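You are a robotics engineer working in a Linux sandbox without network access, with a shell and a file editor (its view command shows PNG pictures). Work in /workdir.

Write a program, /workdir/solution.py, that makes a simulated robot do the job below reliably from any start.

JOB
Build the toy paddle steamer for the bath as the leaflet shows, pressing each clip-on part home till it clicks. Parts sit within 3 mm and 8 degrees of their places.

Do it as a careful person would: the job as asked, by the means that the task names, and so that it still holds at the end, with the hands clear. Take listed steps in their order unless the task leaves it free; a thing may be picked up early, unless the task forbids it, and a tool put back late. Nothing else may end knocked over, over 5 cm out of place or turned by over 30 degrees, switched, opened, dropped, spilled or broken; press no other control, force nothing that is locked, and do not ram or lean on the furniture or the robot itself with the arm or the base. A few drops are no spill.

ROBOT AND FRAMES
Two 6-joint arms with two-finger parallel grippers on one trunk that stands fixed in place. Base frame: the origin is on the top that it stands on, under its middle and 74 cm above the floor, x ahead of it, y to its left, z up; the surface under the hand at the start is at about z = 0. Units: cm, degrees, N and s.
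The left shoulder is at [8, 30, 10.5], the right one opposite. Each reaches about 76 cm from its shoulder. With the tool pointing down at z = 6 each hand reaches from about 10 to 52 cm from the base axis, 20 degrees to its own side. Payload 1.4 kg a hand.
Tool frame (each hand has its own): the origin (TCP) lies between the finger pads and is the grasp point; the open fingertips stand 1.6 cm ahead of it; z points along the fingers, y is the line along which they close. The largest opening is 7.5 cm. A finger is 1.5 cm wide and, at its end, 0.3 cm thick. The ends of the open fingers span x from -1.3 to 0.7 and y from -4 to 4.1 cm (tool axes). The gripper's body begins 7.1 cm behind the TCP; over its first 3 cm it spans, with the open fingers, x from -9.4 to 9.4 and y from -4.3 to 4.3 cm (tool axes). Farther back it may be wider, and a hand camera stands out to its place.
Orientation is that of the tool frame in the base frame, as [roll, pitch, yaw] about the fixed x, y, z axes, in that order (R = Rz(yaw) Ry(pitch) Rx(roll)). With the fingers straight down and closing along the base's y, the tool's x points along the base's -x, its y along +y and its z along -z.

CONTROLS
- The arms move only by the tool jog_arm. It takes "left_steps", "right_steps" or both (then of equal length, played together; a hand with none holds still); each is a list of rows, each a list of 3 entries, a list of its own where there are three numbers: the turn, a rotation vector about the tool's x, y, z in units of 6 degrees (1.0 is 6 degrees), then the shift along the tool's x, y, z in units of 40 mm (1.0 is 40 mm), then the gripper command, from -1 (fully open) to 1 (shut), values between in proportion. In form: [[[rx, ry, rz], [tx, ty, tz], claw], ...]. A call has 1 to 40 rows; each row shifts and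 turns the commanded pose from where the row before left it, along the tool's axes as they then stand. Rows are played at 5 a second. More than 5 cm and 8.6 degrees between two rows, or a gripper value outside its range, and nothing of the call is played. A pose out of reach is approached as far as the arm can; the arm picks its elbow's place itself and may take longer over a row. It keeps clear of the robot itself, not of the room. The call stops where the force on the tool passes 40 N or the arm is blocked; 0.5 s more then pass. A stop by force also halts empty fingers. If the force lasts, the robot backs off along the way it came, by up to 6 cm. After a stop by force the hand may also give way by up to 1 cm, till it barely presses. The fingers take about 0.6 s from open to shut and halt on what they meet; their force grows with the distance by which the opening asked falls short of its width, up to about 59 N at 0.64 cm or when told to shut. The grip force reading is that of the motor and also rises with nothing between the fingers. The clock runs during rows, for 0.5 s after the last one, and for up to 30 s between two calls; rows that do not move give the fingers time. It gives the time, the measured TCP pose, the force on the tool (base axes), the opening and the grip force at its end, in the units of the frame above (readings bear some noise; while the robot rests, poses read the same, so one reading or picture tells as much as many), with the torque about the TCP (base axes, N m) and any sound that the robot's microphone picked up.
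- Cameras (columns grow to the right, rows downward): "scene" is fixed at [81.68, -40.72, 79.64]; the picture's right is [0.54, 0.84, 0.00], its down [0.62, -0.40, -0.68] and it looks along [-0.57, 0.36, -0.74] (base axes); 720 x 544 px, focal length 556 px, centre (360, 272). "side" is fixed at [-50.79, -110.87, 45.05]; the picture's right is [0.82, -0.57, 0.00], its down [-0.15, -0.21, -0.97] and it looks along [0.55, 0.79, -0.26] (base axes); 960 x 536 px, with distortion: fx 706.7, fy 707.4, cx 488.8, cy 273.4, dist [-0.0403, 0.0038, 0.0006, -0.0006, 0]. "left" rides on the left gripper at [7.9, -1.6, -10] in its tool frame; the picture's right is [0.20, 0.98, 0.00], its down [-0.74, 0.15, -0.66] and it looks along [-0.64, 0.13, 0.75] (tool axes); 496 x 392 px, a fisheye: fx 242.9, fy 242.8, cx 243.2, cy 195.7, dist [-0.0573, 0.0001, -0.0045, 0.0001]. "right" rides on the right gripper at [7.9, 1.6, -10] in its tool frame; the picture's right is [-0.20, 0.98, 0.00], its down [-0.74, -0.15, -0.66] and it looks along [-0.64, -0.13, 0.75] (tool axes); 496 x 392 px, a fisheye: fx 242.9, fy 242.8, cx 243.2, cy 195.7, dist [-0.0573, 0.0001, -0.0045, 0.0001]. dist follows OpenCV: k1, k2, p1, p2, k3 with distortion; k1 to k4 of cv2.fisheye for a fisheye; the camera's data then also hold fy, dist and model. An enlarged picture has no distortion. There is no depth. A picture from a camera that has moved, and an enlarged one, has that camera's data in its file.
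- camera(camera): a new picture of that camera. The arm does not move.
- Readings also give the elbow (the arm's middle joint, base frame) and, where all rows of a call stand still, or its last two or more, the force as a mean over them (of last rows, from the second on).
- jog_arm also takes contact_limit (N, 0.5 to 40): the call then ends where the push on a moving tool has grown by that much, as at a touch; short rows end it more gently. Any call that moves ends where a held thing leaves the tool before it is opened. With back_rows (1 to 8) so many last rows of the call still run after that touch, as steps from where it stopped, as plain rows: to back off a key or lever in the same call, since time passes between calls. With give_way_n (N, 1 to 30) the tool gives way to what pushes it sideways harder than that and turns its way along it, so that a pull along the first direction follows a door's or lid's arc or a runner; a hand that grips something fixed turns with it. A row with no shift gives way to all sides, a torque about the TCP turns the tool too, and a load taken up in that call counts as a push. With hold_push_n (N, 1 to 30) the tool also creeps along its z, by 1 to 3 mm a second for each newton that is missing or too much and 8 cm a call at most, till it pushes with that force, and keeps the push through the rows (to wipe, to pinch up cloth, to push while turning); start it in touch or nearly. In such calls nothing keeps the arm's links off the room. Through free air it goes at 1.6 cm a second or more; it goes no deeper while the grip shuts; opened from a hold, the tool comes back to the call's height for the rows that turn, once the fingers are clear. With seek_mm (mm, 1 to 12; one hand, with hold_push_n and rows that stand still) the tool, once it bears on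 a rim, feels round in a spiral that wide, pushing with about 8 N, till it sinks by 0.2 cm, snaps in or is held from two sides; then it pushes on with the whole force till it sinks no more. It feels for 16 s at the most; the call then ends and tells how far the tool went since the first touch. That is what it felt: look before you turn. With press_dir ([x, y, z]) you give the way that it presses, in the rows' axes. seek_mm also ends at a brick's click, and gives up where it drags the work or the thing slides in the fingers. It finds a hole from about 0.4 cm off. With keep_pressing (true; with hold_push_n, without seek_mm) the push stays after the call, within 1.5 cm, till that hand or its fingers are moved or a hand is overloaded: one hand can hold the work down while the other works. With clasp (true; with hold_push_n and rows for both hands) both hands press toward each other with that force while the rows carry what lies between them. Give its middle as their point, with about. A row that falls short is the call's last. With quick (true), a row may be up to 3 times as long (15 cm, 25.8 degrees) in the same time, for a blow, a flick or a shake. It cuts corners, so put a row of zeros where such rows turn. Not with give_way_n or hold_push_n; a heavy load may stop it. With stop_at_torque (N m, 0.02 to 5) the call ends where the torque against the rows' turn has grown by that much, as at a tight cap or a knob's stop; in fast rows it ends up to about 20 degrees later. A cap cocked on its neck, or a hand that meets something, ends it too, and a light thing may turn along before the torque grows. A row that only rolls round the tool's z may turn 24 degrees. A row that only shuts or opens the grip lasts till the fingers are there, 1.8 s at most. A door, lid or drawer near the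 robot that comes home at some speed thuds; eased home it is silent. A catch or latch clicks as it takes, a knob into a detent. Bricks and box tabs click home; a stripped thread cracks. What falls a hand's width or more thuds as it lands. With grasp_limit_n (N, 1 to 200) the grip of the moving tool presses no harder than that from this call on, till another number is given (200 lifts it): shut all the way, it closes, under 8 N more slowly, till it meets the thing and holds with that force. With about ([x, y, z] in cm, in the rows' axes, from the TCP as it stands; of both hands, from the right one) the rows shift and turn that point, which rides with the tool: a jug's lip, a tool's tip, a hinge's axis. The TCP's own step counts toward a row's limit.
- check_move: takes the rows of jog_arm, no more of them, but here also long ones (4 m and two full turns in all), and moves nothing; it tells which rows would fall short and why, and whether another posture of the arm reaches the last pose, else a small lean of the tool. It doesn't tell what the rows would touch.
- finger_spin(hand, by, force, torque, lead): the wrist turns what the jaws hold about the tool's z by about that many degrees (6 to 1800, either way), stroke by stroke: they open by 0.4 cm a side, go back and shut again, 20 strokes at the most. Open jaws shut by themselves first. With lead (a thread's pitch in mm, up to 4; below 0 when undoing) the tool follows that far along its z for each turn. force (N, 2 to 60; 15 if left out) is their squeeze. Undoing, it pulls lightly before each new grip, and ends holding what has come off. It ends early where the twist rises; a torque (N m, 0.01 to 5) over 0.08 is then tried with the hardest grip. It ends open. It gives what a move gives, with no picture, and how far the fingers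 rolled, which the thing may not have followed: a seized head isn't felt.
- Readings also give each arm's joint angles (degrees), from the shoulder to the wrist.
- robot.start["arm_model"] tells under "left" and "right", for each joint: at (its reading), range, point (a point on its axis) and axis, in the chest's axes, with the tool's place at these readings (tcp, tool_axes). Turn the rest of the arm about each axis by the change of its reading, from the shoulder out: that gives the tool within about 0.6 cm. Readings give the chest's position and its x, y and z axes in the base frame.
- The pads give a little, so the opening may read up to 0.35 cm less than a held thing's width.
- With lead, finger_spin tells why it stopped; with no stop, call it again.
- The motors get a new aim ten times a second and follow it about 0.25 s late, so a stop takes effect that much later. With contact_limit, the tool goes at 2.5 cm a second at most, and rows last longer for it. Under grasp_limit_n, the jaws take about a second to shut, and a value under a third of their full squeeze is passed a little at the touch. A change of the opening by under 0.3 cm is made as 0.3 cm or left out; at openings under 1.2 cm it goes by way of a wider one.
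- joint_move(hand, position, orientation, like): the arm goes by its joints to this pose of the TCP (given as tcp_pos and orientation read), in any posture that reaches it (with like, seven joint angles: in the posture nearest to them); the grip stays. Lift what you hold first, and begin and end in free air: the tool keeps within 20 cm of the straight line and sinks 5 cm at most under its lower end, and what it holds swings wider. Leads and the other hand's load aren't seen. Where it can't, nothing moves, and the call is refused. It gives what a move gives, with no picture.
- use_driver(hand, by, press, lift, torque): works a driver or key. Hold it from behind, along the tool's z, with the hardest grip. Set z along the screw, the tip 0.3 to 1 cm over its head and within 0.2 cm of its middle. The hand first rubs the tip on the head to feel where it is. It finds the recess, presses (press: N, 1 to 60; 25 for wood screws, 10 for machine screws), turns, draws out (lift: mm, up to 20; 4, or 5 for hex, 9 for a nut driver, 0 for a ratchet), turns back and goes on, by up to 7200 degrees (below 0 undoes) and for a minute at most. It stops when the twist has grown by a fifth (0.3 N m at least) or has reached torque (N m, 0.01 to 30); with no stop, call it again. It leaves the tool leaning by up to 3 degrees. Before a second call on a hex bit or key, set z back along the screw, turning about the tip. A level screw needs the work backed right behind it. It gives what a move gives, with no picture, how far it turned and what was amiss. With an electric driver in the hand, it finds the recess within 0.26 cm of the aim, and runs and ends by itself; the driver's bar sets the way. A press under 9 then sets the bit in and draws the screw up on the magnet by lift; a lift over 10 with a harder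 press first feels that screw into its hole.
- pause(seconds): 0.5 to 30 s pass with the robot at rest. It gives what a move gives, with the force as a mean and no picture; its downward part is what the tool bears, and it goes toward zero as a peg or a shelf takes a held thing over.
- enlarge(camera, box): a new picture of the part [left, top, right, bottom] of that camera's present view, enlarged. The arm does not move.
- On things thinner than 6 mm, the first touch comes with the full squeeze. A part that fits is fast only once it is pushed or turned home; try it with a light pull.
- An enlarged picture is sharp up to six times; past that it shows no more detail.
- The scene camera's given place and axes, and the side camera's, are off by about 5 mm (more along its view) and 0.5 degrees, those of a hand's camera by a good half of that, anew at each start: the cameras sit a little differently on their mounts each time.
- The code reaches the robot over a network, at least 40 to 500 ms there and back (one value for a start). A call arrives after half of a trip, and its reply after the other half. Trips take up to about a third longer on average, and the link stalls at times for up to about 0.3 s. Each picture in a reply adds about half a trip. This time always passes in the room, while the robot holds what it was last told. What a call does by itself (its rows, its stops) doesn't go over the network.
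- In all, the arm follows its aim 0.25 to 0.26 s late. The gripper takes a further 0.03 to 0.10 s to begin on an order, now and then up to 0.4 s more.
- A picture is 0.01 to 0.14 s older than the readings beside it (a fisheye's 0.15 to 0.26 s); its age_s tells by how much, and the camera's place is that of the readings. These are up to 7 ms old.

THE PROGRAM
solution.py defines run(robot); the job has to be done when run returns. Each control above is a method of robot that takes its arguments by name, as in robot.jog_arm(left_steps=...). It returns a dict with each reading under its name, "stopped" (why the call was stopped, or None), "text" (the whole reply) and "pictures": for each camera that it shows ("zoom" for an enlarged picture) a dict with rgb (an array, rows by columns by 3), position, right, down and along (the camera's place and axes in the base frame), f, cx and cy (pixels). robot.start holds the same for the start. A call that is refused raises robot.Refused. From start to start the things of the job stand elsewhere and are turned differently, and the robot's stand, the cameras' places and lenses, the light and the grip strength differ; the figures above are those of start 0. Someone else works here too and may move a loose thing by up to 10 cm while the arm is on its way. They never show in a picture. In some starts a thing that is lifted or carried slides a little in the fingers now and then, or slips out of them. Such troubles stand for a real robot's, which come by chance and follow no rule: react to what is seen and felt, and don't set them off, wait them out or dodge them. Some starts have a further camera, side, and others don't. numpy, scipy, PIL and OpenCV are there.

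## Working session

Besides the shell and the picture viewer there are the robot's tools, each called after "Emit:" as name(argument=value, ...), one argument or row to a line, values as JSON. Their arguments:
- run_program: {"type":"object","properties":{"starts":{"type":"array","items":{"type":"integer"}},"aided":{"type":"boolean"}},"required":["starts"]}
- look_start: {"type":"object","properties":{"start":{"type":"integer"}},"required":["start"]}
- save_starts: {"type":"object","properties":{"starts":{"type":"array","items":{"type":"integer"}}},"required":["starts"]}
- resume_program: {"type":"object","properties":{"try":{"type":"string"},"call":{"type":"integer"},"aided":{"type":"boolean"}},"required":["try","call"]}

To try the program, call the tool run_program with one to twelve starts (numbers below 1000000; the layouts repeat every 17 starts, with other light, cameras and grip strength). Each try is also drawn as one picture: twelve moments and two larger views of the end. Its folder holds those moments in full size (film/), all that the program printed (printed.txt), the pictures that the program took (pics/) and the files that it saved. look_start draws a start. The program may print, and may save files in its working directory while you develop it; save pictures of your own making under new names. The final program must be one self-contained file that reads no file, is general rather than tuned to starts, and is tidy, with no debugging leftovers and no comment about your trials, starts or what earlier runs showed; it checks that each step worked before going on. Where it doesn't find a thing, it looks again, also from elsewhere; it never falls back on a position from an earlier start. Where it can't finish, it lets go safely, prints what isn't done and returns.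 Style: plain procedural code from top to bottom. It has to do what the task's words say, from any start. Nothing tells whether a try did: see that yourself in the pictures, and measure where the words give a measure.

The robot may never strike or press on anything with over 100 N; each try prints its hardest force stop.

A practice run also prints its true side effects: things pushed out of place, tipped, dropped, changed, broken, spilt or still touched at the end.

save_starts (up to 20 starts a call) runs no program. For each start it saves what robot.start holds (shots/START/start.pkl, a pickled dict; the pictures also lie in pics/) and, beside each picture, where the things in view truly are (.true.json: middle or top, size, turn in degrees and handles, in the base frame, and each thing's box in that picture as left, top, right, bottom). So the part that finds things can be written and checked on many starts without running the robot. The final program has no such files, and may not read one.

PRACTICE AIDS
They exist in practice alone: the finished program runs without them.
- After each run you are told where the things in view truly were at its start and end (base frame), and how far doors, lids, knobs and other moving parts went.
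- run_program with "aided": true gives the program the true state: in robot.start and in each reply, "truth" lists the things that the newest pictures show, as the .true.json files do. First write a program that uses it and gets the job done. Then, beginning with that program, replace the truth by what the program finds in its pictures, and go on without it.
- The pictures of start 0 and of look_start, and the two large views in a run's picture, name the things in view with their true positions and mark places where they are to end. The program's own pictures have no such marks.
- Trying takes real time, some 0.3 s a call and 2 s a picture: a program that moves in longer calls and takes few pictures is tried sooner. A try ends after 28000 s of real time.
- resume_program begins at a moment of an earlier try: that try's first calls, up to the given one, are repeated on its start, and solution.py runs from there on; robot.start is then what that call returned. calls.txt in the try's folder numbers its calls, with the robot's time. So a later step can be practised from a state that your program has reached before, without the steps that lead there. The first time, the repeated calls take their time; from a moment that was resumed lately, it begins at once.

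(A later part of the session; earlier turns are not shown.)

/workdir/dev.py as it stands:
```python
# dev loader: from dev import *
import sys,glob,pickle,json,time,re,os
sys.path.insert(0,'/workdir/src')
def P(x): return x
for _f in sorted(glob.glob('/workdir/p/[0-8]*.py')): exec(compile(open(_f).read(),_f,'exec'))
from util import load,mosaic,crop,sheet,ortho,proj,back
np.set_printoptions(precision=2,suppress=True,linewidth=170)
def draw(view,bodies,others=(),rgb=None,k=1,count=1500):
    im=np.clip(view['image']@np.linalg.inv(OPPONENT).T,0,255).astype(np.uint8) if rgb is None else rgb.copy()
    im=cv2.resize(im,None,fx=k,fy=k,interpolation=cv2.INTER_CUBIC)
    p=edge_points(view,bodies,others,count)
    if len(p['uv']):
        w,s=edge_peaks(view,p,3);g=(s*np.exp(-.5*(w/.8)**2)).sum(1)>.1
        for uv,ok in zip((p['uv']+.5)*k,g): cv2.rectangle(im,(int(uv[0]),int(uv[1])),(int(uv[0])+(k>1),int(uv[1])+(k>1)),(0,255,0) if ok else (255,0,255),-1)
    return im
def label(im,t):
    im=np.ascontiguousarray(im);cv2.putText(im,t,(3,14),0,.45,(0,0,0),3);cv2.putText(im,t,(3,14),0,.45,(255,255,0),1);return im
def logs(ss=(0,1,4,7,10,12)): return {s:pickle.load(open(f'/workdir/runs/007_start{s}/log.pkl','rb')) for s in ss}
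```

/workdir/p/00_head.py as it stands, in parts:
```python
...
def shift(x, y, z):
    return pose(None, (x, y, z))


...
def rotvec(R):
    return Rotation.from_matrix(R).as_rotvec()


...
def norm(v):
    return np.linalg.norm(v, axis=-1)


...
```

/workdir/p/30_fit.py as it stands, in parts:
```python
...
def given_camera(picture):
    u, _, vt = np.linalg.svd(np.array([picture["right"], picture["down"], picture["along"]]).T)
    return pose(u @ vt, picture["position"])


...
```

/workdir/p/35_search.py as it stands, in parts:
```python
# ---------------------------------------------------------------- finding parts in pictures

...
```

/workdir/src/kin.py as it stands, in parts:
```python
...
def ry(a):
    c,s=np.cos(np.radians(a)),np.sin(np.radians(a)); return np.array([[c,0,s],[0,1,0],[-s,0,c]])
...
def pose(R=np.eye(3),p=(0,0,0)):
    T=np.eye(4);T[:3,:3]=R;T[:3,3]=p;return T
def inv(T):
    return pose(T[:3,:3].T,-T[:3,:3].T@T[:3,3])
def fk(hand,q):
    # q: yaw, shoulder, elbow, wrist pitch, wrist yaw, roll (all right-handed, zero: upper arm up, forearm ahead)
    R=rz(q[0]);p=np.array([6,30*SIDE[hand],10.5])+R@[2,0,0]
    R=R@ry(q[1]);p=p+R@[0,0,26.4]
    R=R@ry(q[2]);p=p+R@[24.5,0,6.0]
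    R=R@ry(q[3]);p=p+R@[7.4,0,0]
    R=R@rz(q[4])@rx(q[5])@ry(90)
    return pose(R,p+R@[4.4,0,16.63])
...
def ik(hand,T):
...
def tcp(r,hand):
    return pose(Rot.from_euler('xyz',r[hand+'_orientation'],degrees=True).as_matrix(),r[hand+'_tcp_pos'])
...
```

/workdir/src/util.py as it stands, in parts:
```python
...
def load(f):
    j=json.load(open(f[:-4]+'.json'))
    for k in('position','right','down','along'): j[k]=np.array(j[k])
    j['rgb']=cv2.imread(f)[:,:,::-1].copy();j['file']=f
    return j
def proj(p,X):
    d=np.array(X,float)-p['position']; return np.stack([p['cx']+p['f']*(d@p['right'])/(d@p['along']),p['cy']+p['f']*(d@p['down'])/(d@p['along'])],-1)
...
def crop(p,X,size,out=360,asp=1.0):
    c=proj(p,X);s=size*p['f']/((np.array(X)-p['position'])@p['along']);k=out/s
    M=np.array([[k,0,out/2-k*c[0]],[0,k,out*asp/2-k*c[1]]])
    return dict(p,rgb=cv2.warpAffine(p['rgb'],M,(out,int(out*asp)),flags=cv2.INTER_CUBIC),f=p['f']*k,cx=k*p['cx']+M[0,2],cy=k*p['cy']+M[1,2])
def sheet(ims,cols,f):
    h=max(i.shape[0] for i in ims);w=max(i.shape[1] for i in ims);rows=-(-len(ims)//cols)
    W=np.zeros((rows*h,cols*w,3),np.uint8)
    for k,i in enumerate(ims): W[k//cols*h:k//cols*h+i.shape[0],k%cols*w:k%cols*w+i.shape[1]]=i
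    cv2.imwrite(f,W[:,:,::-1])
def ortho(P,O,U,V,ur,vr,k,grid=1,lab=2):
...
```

```bash
cd /workdir; cat > t12.py <<'E'
from dev import *
import kin
L=pickle.load(open(f'runs/008_start1/log.pkl','rb'));h='left'
print(L[1][2]['text'])
q0=kin.ik(h,kin.tcp(L[0][2],h));T0=kin.tcp(L[0][2],h)
for t,Q,r in L[:66]:
    T=kin.tcp(r,h);print(t,'%.1f'%r['time_s'],kin.ik(h,T)-q0,T[:3,3]-kin.fk(h,Q[h])[:3,3],np.array(r[h+'_wrist_force']))
E
python t12.py
```

```text
time_s: 4.8
left_tcp_pos: [42.55, 36.43, 13.37]
left_orientation: [-179.9, 17.6, -169.6]
left_wrist_force: [-1.5, -0.1, -2.3]
left_mean force: [-1.91, -0.28, -1.69]
left_wrist_torque: [-0.01, 0.04, 0.06]
left_finger_gap: 7.5
left_gripper_force: 0.1
left_joint angles: [-10.0, 15.1, 0.0, 85.0, 62.3, 90.0, 0.4]
left_elbow: [14.71, 31.5, 35.98]
right_tcp_pos: [42.54, -36.4, 13.37]
right_orientation: [179.8, 17.4, 169.6]
right_wrist_force: [4.7, -0.7, 2.1]
right_mean force: [4.64, -1.22, 1.69]
right_wrist_torque: [0.0, 0.08, -0.01]
right_finger_gap: 7.5
right_gripper_force: 0.1
right_joint angles: [-10.0, 15.2, 0.0, 84.9, 62.5, 90.0, 0.4]
right_elbow: [14.81, -31.5, 36.03]
left joints allow a turn about the tool's z of: [120.0, -120.0]
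right joints allow a turn about the tool's z of: [120.0, -120.0]
chest position: [0.01, 0.01, 10.49]
chest axes: [[1.0, 0.0, 0.0], [0.0, 1.0, 0.0], [0.0, 0.0, 1.0]]
rest 3.2 [0. 0. 0. 0. 0. 0.] [-0.14 -0.04 -0.08] [-2.5  0.8 -1.9]
rest 4.8 [-0.    0.02 -0.05  0.03  0.   -0.  ] [-0.13 -0.04 -0.07] [-1.5 -0.1 -2.3]
ramp 5.7 [ 0.16  0.12 -0.1   0.08  0.02  0.25] [ 0.06 -0.1   0.04] [-3.3 -1.  -1.6]
ramp 6.7 [0.18 0.09 0.35 0.06 0.33 0.55] [ 0.07 -0.2  -0.02] [2.8 0.9 1.1]
ramp 7.7 [0.4  0.07 0.72 0.1  0.55 1.15] [ 0.07 -0.17 -0.05] [ 0.5 -0.5  0.3]
ramp 8.7 [0.52 0.22 0.64 0.32 0.89 1.36] [ 0.19 -0.18  0.03] [-3.3 -1.7 -1.8]
ramp 9.6 [0.52 0.49 0.6  0.87 1.44 1.94] [ 0.16 -0.21  0.01] [-4.4 -1.7 -1.7]
ramp 10.7 [0.71 0.66 0.45 1.21 1.83 2.42] [ 0.24 -0.14  0.1 ] [-3.2 -1.2 -1.3]
ramp 11.7 [0.73 0.83 0.53 1.54 2.24 2.83] [ 0.27 -0.2   0.09] [-2.4 -1.4 -0.6]
ramp 12.7 [0.97 0.73 1.07 1.58 2.53 2.98] [ 0.19 -0.18  0.03] [2.  1.1 1.2]
ramp 13.8 [0.92 1.   0.82 2.19 3.13 3.52] [ 0.23 -0.22  0.1 ] [-2.8 -0.7 -0.8]
ramp 14.8 [1.17 0.97 1.02 2.17 3.33 3.96] [ 0.31 -0.17  0.15] [ 0.3 -0.7  1.4]
ramp 15.8 [1.16 0.93 1.44 2.32 3.88 4.35] [ 0.26 -0.22  0.1 ] [ 1.7 -0.2  1.8]
ramp 16.7 [1.31 1.14 1.43 2.56 4.44 4.71] [ 0.33 -0.14  0.12] [ 1.8 -1.4  1.6]
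ramp 17.6 [1.31 1.2  1.32 2.71 4.33 4.8 ] [0.1  0.01 0.01] [-4.4 -0.8 -1.2]
ramp 18.6 [1.22 1.16 1.32 2.66 4.24 4.72] [-0.08  0.11 -0.08] [-1.9 -0.3 -1.8]
ramp 19.5 [1.12 1.11 1.03 2.65 3.88 4.42] [-0.13  0.13 -0.05] [-3.1 -0.2 -1.1]
ramp 20.5 [0.95 1.06 1.08 2.49 3.77 3.95] [-0.27  0.16 -0.17] [ 0.2  1.1 -1.2]
ramp 21.4 [0.84 1.09 0.67 2.54 3.24 3.54] [-0.28  0.12 -0.14] [-2.4 -0.4 -1.4]
ramp 22.3 [0.82 0.66 1.07 1.71 2.87 3.22] [-0.3   0.2  -0.19] [4.7 2.2 2.1]
ramp 23.4 [0.71 0.77 0.64 1.69 2.28 2.72] [-0.27  0.14 -0.19] [ 0.  -0.2 -1.8]
ramp 24.4 [0.49 0.51 0.63 1.18 1.88 2.59] [-0.22  0.11 -0.16] [4.2 1.1 1. ]
ramp 25.4 [0.24 0.53 0.41 1.1  1.87 1.87] [-0.27  0.11 -0.21] [ 0.1  0.7 -1.6]
ramp 26.3 [0.19 0.49 0.14 1.04 1.38 1.43] [-0.31  0.12 -0.2 ] [-2.5 -0.1 -1.6]
ramp 27.3 [0.03 0.06 0.36 0.17 0.9  0.98] [-0.2   0.08 -0.15] [4.1 0.7 1.3]
ramp 28.2 [-0.03 -0.01  0.27  0.03  0.44  0.83] [-0.29  0.11 -0.21] [ 3.1 -0.4  0. ]
ramp 29.2 [0.11 0.13 0.12 0.05 0.33 0.87] [-0.03 -0.01 -0.07] [-1.2 -0.3 -0.8]
ramp 30.1 [ 0.23  0.08  0.33 -0.02  0.42  0.88] [ 0.09 -0.11  0.  ] [ 3.1 -0.2  0.6]
ramp 31.2 [0.31 0.23 0.3  0.26 0.65 1.16] [ 0.18 -0.18  0.05] [-3.7 -1.6 -1.7]
ramp 32.1 [0.32 0.46 0.2  0.71 1.14 1.55] [ 0.22 -0.22  0.08] [-5.  -1.2 -2.2]
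ramp 33.1 [0.51 0.44 0.69 0.83 1.45 1.93] [ 0.14 -0.22 -0.  ] [-1.   0.1 -0.7]
ramp 34.0 [0.75 0.41 0.79 0.83 1.6  2.46] [ 0.26 -0.17  0.1 ] [ 0.3 -0.2  1.3]
ramp 34.9 [0.69 0.49 1.01 1.11 2.29 2.6 ] [ 0.25 -0.23  0.08] [-1.2 -0.4  0.3]
ramp 36.0 [0.8  0.59 0.99 1.56 2.76 3.19] [ 0.23 -0.2   0.15] [-0.6 -0.9  1.3]
ramp 37.0 [0.92 0.75 1.49 1.67 3.27 3.32] [ 0.16 -0.21 -0.05] [-3.3 -1.1 -1.8]
ramp 38.1 [1.02 0.83 1.45 1.99 3.35 3.91] [ 0.23 -0.28  0.04] [-0.6 -1.5  1.1]
ramp 39.0 [1.18 0.96 1.41 2.23 3.9  4.27] [ 0.31 -0.2   0.1 ] [-0.6 -0.2  1.5]
ramp 40.0 [1.38 1.41 1.5  2.73 4.17 4.78] [ 0.24 -0.19 -0.08] [-3.9 -1.  -1.7]
rest 40.9 [1.36 1.33 1.59 2.71 4.25 4.86] [ 0.21 -0.18 -0.07] [-2.9 -1.3 -0.8]
rest 42.5 [1.37 1.33 1.58 2.71 4.25 4.87] [ 0.21 -0.17 -0.07] [-3.1 -0.7 -1.3]
rand 43.7 [1.4  1.68 1.67 2.09 5.83 5.41] [-0.14 -0.3  -0.03] [1.8 0.1 1. ]
rand 45.3 [1.29 2.02 1.79 1.91 5.98 6.29] [ 0.08 -0.13 -0.03] [0.5 0.  1.8]
rand 46.5 [0.87 1.93 1.94 2.06 6.   6.28] [ 0.16 -0.13 -0.18] [-0.7  0.7 -1.7]
rand 48.0 [0.62 1.99 1.65 2.2  7.77 7.54] [ 0.09 -0.18 -0.19] [ 0.3  1.4 -1.4]
rand 49.2 [-0.5   1.28  1.61  2.09  8.03  7.71] [-0.1  -0.14 -0.34] [ 0.8  0.6 -1.3]
rand 50.8 [0.3  0.63 1.41 3.66 9.1  9.05] [ 0.3  -0.18 -0.25] [ 4.2 -0.5  1.5]
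rand 51.9 [ 0.16 -0.18  1.39  4.16  8.18  8.77] [ 0.1   0.22 -0.13] [4.  0.7 1.1]
rand 53.5 [ 0.09 -0.32  1.12  4.43  8.03  7.9 ] [ 0.16  0.14 -0.22] [ 2.1  0.  -1.7]
rand 54.6 [ 0.37 -0.36  1.73  3.85  8.25  7.29] [-0.15 -0.18 -0.21] [5.1 0.7 0.8]
rand 56.1 [ 0.6  -0.61  1.75  3.78  7.44  6.6 ] [ 0.    0.06 -0.11] [ 2.9 -0.9  0.5]
rand 57.3 [ 0.6  -0.55  1.37  3.11  7.51  5.79] [-0.29 -0.09 -0.14] [-2.   0.5 -2.3]
rand 58.9 [ 0.72 -0.42  0.73  2.79  9.01  5.12] [-0.07 -0.19 -0.09] [-4.3 -1.2 -2. ]
rand 60.0 [ 0.47 -0.05  0.71  3.26  8.89  3.31] [0.18 0.11 0.01] [-4.2 -0.4 -2.8]
rand 61.6 [ 0.4  -0.39  1.72  3.19  6.75  0.97] [ 0.02  0.18 -0.2 ] [3.  1.5 0.1]
big 63.5 [ 3.91  2.18 -0.99  3.59  7.33  1.96] [ 0.02 -0.27 -0.1 ] [-4.6 -1.6 -2.2]
rest 64.5 [ 3.92  2.29 -1.14  3.62  7.4   2.07] [ 0.06 -0.22 -0.09] [-3.8 -1.7 -1.4]
big 66.7 [ 0.56 -0.04  1.13  3.55  6.55  0.93] [ 0.11  0.24 -0.14] [4.1 1.5 2.7]
big 68.5 [ 3.93  0.71  0.87  3.26  9.77 -7.66] [-0.18 -0.18 -0.08] [-4.5 -1.5 -1.9]
rest 69.4 [ 3.99  0.68  0.94  3.16  9.84 -7.9 ] [-0.18 -0.14 -0.09] [-2.8 -1.8 -1.2]
big 71.5 [ 0.44 -0.02  1.07  3.48  6.64  0.13] [ 0.19  0.14 -0.13] [3.3 1.1 1.1]
big 73.3 [-0.13 -0.09 -4.13  4.56  4.09  3.61] [ 0.11  0.13 -0.23] [ 0.7  0.8 -1.9]
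rest 74.2 [-0.12 -0.05 -4.21  4.6   3.95  3.72] [ 0.13  0.11 -0.22] [ 0.4  0.2 -1.9]
big 76.5 [ 0.33 -0.07  0.94  4.36  5.82  1.1 ] [-0.08 -0.14 -0.07] [ 3.6 -0.4  1.2]
big 78.3 [-0.12  2.41  5.63  5.16  3.31 -5.03] [0.25 0.24 0.12] [-0.1 -0.4  1.3]
rest 79.2 [-0.16  2.51  5.71  5.18  3.31 -5.27] [0.21 0.19 0.03] [0.5 0.6 0.5]
big 81.3 [0.35 0.13 1.18 4.32 5.83 0.14] [-0.14 -0.21 -0.3 ] [ 0.8 -0.8 -1.6]
```

```bash
cd /workdir; cat > t12.py <<'E'
from dev import *
ims=[]
for s in range(17):
    p=load(glob.glob(f'shots/{s}/pics/*scene.png')[0]);print(s,p['position'],p['f'],end=' | ')
    ims.append(label(ortho(p,(0,0,1),(0,-1,0),(1,0,0),(-75,85),(-10,70),3.1,grid=20,lab=20),str(s)))
sheet(ims,4,'v/a.jpg')
E
python t12.py
```

```text
0 [ 81.68 -40.72  79.64] 556.1 | 1 [-23.57  80.48 109.43] 747.3 | 2 [103.88 -32.83  70.92] 641.0 | 3 [-32.45 -60.88 114.44] 747.3 | 4 [-32.88 -66.71  67.94] 651.2 | 5 [-29.7  -49.63  81.46] 747.3 | 6 [ 94.33 -31.43  78.2 ] 557.7 | 7 [-11.56  65.85  85.08] 646.8 | 8 [137.94  -9.49  89.11] 747.3 | 9 [ 94.1  -44.9   71.99] 585.2 | 10 [-36.2   83.35  86.46] 747.3 | 11 [-32.42  75.37 106.  ] 747.3 | 12 [-10.75  68.12 122.54] 747.3 | 13 [121.76 -46.69  95.41] 747.3 | 14 [-36.49  72.72 106.53] 747.3 | 15 [-27.82 110.03 142.87] 747.3 | 16 [-25.45  82.17 105.48] 747.3 | 
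```

View /workdir/v/a.jpg

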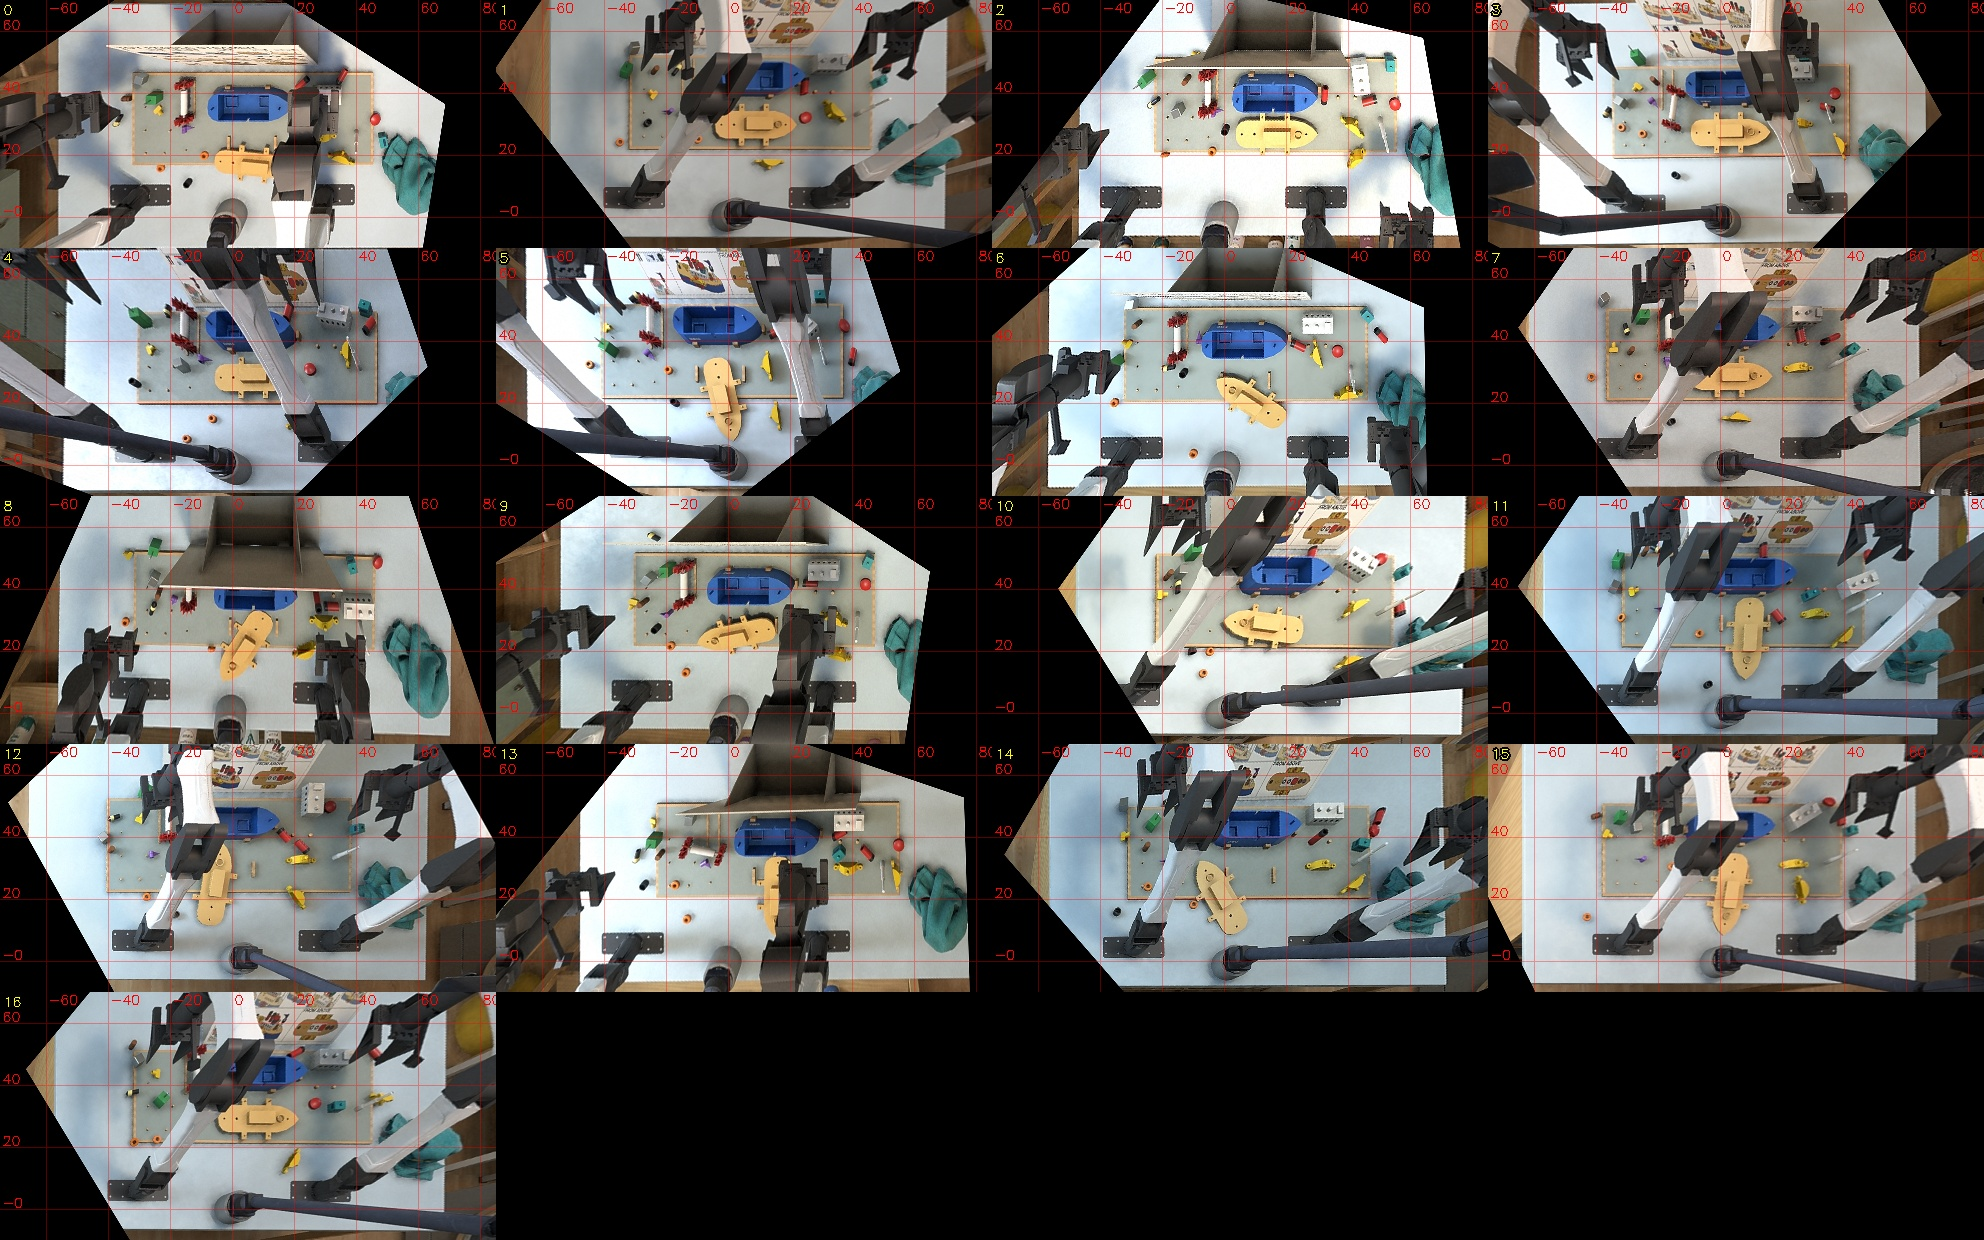

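```bash
cd /workdir; cat > p/40_arm.py <<'E'
# ---------------------------------------------------------------- the arms

# A posture holds the angles of the base, shoulder and elbow and of the wrist's pitch, sway and roll.
SIDE = dict(left=1, right=-1)
LOWEST = np.array([-140, -80, -70, -87, -87, -117])
HIGHEST = np.array([140, 115, 82, 87, 87, 117])
LINKS = np.array([(0, 0, 0), (2, 0, 0), (0, 0, 26.4), (24.5, 0, 6), (7.4, 0, 0), (0, 0, 0)])
AXES = (2, 1, 1, 1, 2, 0)
TOOL = pose(ry(90), (16.63, 0, -4.4))
WIDEST = 7.5

# The errors of an arm's readings: joint offsets, the shoulder's pose, a part that passes as the arm moves on,
# and the pose of the camera's mount about the fingertips. Turns are in radians.
OFFSETS, FOOT, PASSING, MOUNT = (slice(k, k + 6) for k in range(0, 24, 6))
DOUBT = np.r_[[0.04] * 6, [0.01] * 3, 1.0, 1.0, 0.2, [0.0025] * 3, [0.06] * 3, [0.006] * 3, [0.05] * 3]


def chain(q):
    """The frames of the six joints and of the tool, seen from the shoulder, for one posture or many."""
    q, T, frames = np.radians(q), HERE, []
    for j, axis in enumerate(AXES):
        a, b = (axis + 1) % 3, (axis + 2) % 3
        M = np.zeros(q.shape[:-1] + (4, 4)) + pose(None, LINKS[j])
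        M[..., a, a] = M[..., b, b] = np.cos(q[..., j])
        M[..., b, a] = np.sin(q[..., j])
        M[..., a, b] = -M[..., b, a]
        T = T @ M
        frames.append(T)
    return np.stack(frames + [T @ TOOL], -3)


def solve(T):
    """The postures that put the tool at the poses T, seen from the shoulder; not a number where none does."""
    R = T[..., :3, :3] @ TOOL[:3, :3].T
    x, y, z = np.moveaxis(T[..., :3, 3] - R @ TOOL[:3, 3], -1, 0)
    base = np.arctan2(y, x)
    c, s = np.cos(base)[..., None], np.sin(base)[..., None]
    ahead, aside = c * R[..., 0, :] + s * R[..., 1, :], c * R[..., 1, :] - s * R[..., 0, :]
    pitch = np.arctan2(-R[..., 2, 0], ahead[..., 0])
    u, v = np.hypot(x, y) - LINKS[1, 0] - LINKS[4, 0] * np.cos(pitch), z + LINKS[4, 0] * np.sin(pitch)
    upper, lower, far = norm(LINKS[2]), norm(LINKS[3]), np.hypot(u, v)
    with np.errstate(invalid="ignore", divide="ignore"):
        shoulder = np.arctan2(u, v) - np.arccos((upper ** 2 + far ** 2 - lower ** 2) / (2 * upper * far))
    forearm = (np.arctan2(upper * np.cos(shoulder) - v, u - upper * np.sin(shoulder))
               + np.arctan2(LINKS[3, 2], LINKS[3, 0]))
    return np.degrees(np.stack([base, shoulder, forearm - shoulder, pitch - forearm,
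                                np.arcsin(np.clip(aside[..., 0], -1, 1)),
                                np.arctan2(-aside[..., 2], aside[..., 1])], -1))


def leeway(q):
    """How far the postures lie inside the joints' limits."""
    return np.nan_to_num(np.minimum(q - LOWEST, HIGHEST - q).min(-1), nan=-99)


def slip(d):
    return pose(rot(d[:3]), d[3:])


def tool_reading(hand, reply):
    R = Rotation.from_euler("xyz", reply[hand + "_orientation"], degrees=True).as_matrix()
    return pose(R, reply[hand + "_tcp_pos"])


def make_arm(robot, hand):
    lens = robot.start["pictures"][hand]
    arm = dict(robot=robot, hand=hand, shoulder=shift(6, 30 * SIDE[hand], 10.5), errors=np.zeros(24),
               doubt=np.diag(DOUBT ** 2), lens=lens, held=None, opening=WIDEST,
               camera=inv(tool_reading(hand, robot.start)) @ given_camera(lens))
    read(arm, robot.start)
    arm["aim"] = arm["q"]
    return arm


def read(arm, reply):
    """Takes in the readings of a reply."""
    hand = arm["hand"]
    q = solve(inv(arm["shoulder"]) @ tool_reading(hand, reply))
    keep = np.ones(24)
    keep[PASSING] = np.exp(-norm(q - arm.get("q", q)) / 40)
    arm["errors"] = arm["errors"] * keep
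    arm["doubt"] = arm["doubt"] * np.outer(keep, keep) + np.diag((1 - keep ** 2) * DOUBT ** 2)
    arm.update(q=q, gap=reply[hand + "_finger_gap"], force=np.array(reply[hand + "_wrist_force"]), reply=reply)


def frames_of(arm, q=None, errors=None):
    """Where the joints and the tool truly are, at the present posture or at others."""
    errors = arm["errors"] if errors is None else errors
    frames = arm["shoulder"] @ slip(errors[FOOT]) @ chain((arm["q"] if q is None else q) + np.degrees(errors[OFFSETS]))
    frames[..., 6, :, :] = frames[..., 6, :, :] @ slip(errors[PASSING])
    return frames


def tool(arm, q=None):
    return frames_of(arm, q)[..., 6, :, :]


def mount(arm, errors=None):
    """The camera's pose in the tool's frame."""
    return slip((arm["errors"] if errors is None else errors)[MOUNT]) @ arm["camera"]


def posture(arm, T):
    """The joint readings at which the tool truly is at the poses T."""
    errors = arm["errors"]
    return (solve(inv(arm["shoulder"] @ slip(errors[FOOT])) @ T @ inv(slip(errors[PASSING])))
            - np.degrees(errors[OFFSETS]))


def jacobian(arm, point, q=None):
    """How a point that rides with the tool moves, in cm for each radian of each joint."""
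    frames = frames_of(arm, q)[..., :6, :, :]
    axes = np.stack([frames[..., j, :3, axis] for j, axis in enumerate(AXES)], -2)
    return np.swapaxes(np.cross(axes, point[..., None, :] - frames[..., :3, 3]), -1, -2)


def between(a, b, cm, degrees):
    """Postures from just after a up to b, so close that the tool shifts and turns by no more than this."""
    T = chain(np.linspace(a, b, 9))[:, 6]
    turn = np.degrees(norm(rotvec(np.swapaxes(T[:-1, :3, :3], 1, 2) @ T[1:, :3, :3])))
    count = int(np.ceil(8.2 * max(norm(np.diff(T[:, :3, 3], axis=0)).max() / cm, turn.max() / degrees, 0.01)))
    return np.linspace(a, b, count + 1)[1:]


def jog(arm, postures, opening=None, cm=4.0, degrees=8.0, rest=1, **options):
    """Leads the arm's command through the postures, then holds it for rest rows. Tells whether it got there."""
    arm["opening"] = arm["opening"] if opening is None else float(np.clip(opening, 0, WIDEST))
    path = [arm["aim"]]
    for q in postures:
        path.extend(between(path[-1], q, cm, degrees))
    path += [path[-1]] * rest
    T, claw = chain(np.array(path))[:, 6], 1 - 2 * arm["opening"] / WIDEST
    steps = [inv(a) @ b for a, b in zip(T, T[1:])]
    rows = [[(np.degrees(rotvec(D[:3, :3])) / 6).tolist(), (D[:3, 3] / 4).tolist(), claw] for D in steps]
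    for k in range(0, len(rows), 40):
        read(arm, arm["robot"].jog_arm(**{arm["hand"] + "_steps": rows[k:k + 40]}, **options))
        if arm["reply"]["stopped"]:
            arm["aim"] = arm["q"]
            return False
    arm["aim"] = path[-1]
    return True


E
cat > t12.py <<'E'
from dev import *
import kin
st=pickle.load(open('shots/0/start.pkl','rb'))
print(st['arm_model']['left']);print({k:(v if k!='rgb' else 0) for k,v in st['pictures']['left'].items()})
q=np.array([10,20,-5,60,20,30.]);print(np.abs(shift(6,30,10.5)@chain(q)[6]-kin.fk('left',q)).max(),solve(chain(np.array([q,q*.5]))[:,6]))
E
python t12.py; cat t9.py | head -60
```

```text
{'at': [0.26, 24.78, 0.01, 73.47, 81.3, 89.52, 0.79], 'range': [[-148.0, 173.0], [-88.0, 118.0], [0.0, 0.0], [2.0, 175.0], [-88.0, 88.0], [2.0, 178.0], [-118.0, 118.0]], 'point': [[6.0, 30.0, -4.09], [8.0, 29.99, 0.0], [8.0, 29.99, 0.0], [19.06, 29.94, 23.97], [44.17, 29.82, 26.4], [48.18, 29.81, 19.03], [44.26, 29.8, 15.47]], 'axis': [[0.0, 0.0, -1.0], [0.0046, 1.0, 0.0], [0.0, 0.0, 0.0], [0.0046, 1.0, 0.0], [0.0046, 1.0, 0.0], [1.0, -0.0046, 0.0079], [-0.0079, 0.0083, 0.9999]], 'slides': [False, False, False, False, False, False, False], 'tcp': [39.96, 29.65, 2.34], 'tool_axes': [[-0.9999, -0.0091, -0.0078], [-0.0091, 0.9999, -0.0084], [0.0079, -0.0083, -0.9999]]}
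{'position': array([32.11, 28.03, 22.88]), 'right': array([-0.21,  0.98, -0.01]), 'down': array([0.73, 0.16, 0.66]), 'along': array([ 0.65,  0.13, -0.75]), 'f': 242.9, 'cx': 243.2, 'cy': 195.7, 'fy': 242.8, 'dist': array([-0.06,  0.  , -0.  ,  0.  ]), 'model': 'fisheye', 'age_s': 0.237, 'rgb': 0}
3.552713678800501e-15 [[10.  20.  -5.  60.  20.  30. ]
 [ 5.  10.  -2.5 30.  10.  15. ]]
from shapefit import *
import kin
L=logs();M=pickle.load(open('v/mounts.pkl','rb'));J=mesh(jaws(7.49));pieces=[(SHAPES['hull'],I),(SHAPES['board'],I)];out=[]
for s in L:
  for h in('left','right'):
    for e in [e for e in L[s] if e['tag']=='hull' and e['hand']==h]:
        T=kin.tcp(e['r'],h);v=make_view(e['pic'],T@M[s,h]);oth=[(J,T)];best=None;B0=pose(rz(-90),(42.45,HY[s],.9))
        for dz in(0,-1,1):
            B=shift(0,0,dz)@B0;B[:3,3]+=slide(v,[(pieces[0][0],B)],oth,3.5)
            for rs in(1.2,.6):
                r=fit([v],pieces[:1],B,spread(4,1.5),rs,oth);r=fit([v],pieces[:1],r['T'],spread(4,1.5),rs*.7,oth)
                if best is None or r['support']>best['support']: best=r
            if best['support']>.72: break
        r=fit([v],pieces,best['T'],spread(4,1.5),.1,oth,count=900)
        out.append(dict(s=s,h=h,q=kin.joints_of(e['r'],h),T=T,C=inv(r['T'])@v['T'],sup=best['support'],info=r['information'],given=inv(T)@given_camera(e['pic']),F=e['r'][h+'_wrist_force'],Tq=e['r'][h+'_wrist_torque']))
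    print(s,h,np.array([o['sup'] for o in out if o['s']==s and o['h']==h]))
pickle.dump(out,open('v/arm.pkl','wb'))
```

```bash
cd /workdir; cat > t12.py <<'E'
from dev import *
ims=[]
for s in (0,2,4,5,9,13):
    p=load(glob.glob(f'shots/{s}/pics/*scene.png')[0]);c=crop(p,(4,0,10),90,620,.6);im=c['rgb']
    def circ(x,y,z,r,col):
        a=np.arange(0,6.3,.2);cv2.polylines(im,[proj(c,np.c_[x+r*np.cos(a),y+r*np.sin(a),z+0*a]).astype(np.int32)],True,col,1)
    for z,r in((0,5),(8,5),(16,2.5),(30,2.5)):circ(0,0,z,r,(255,0,0))
    for y in(-30,30):
        for z in(0,7,14):circ(6,y,z,4.5,(0,255,0))
        cv2.polylines(im,[proj(c,[(2,y-10,1),(10,y-10,1),(10,y+10,1),(2,y+10,1)]).astype(np.int32)],True,(255,255,0),1)
    ims.append(im)
sheet(ims,3,'v/a.jpg')
E
python t12.py
```

```text
(no output)
```

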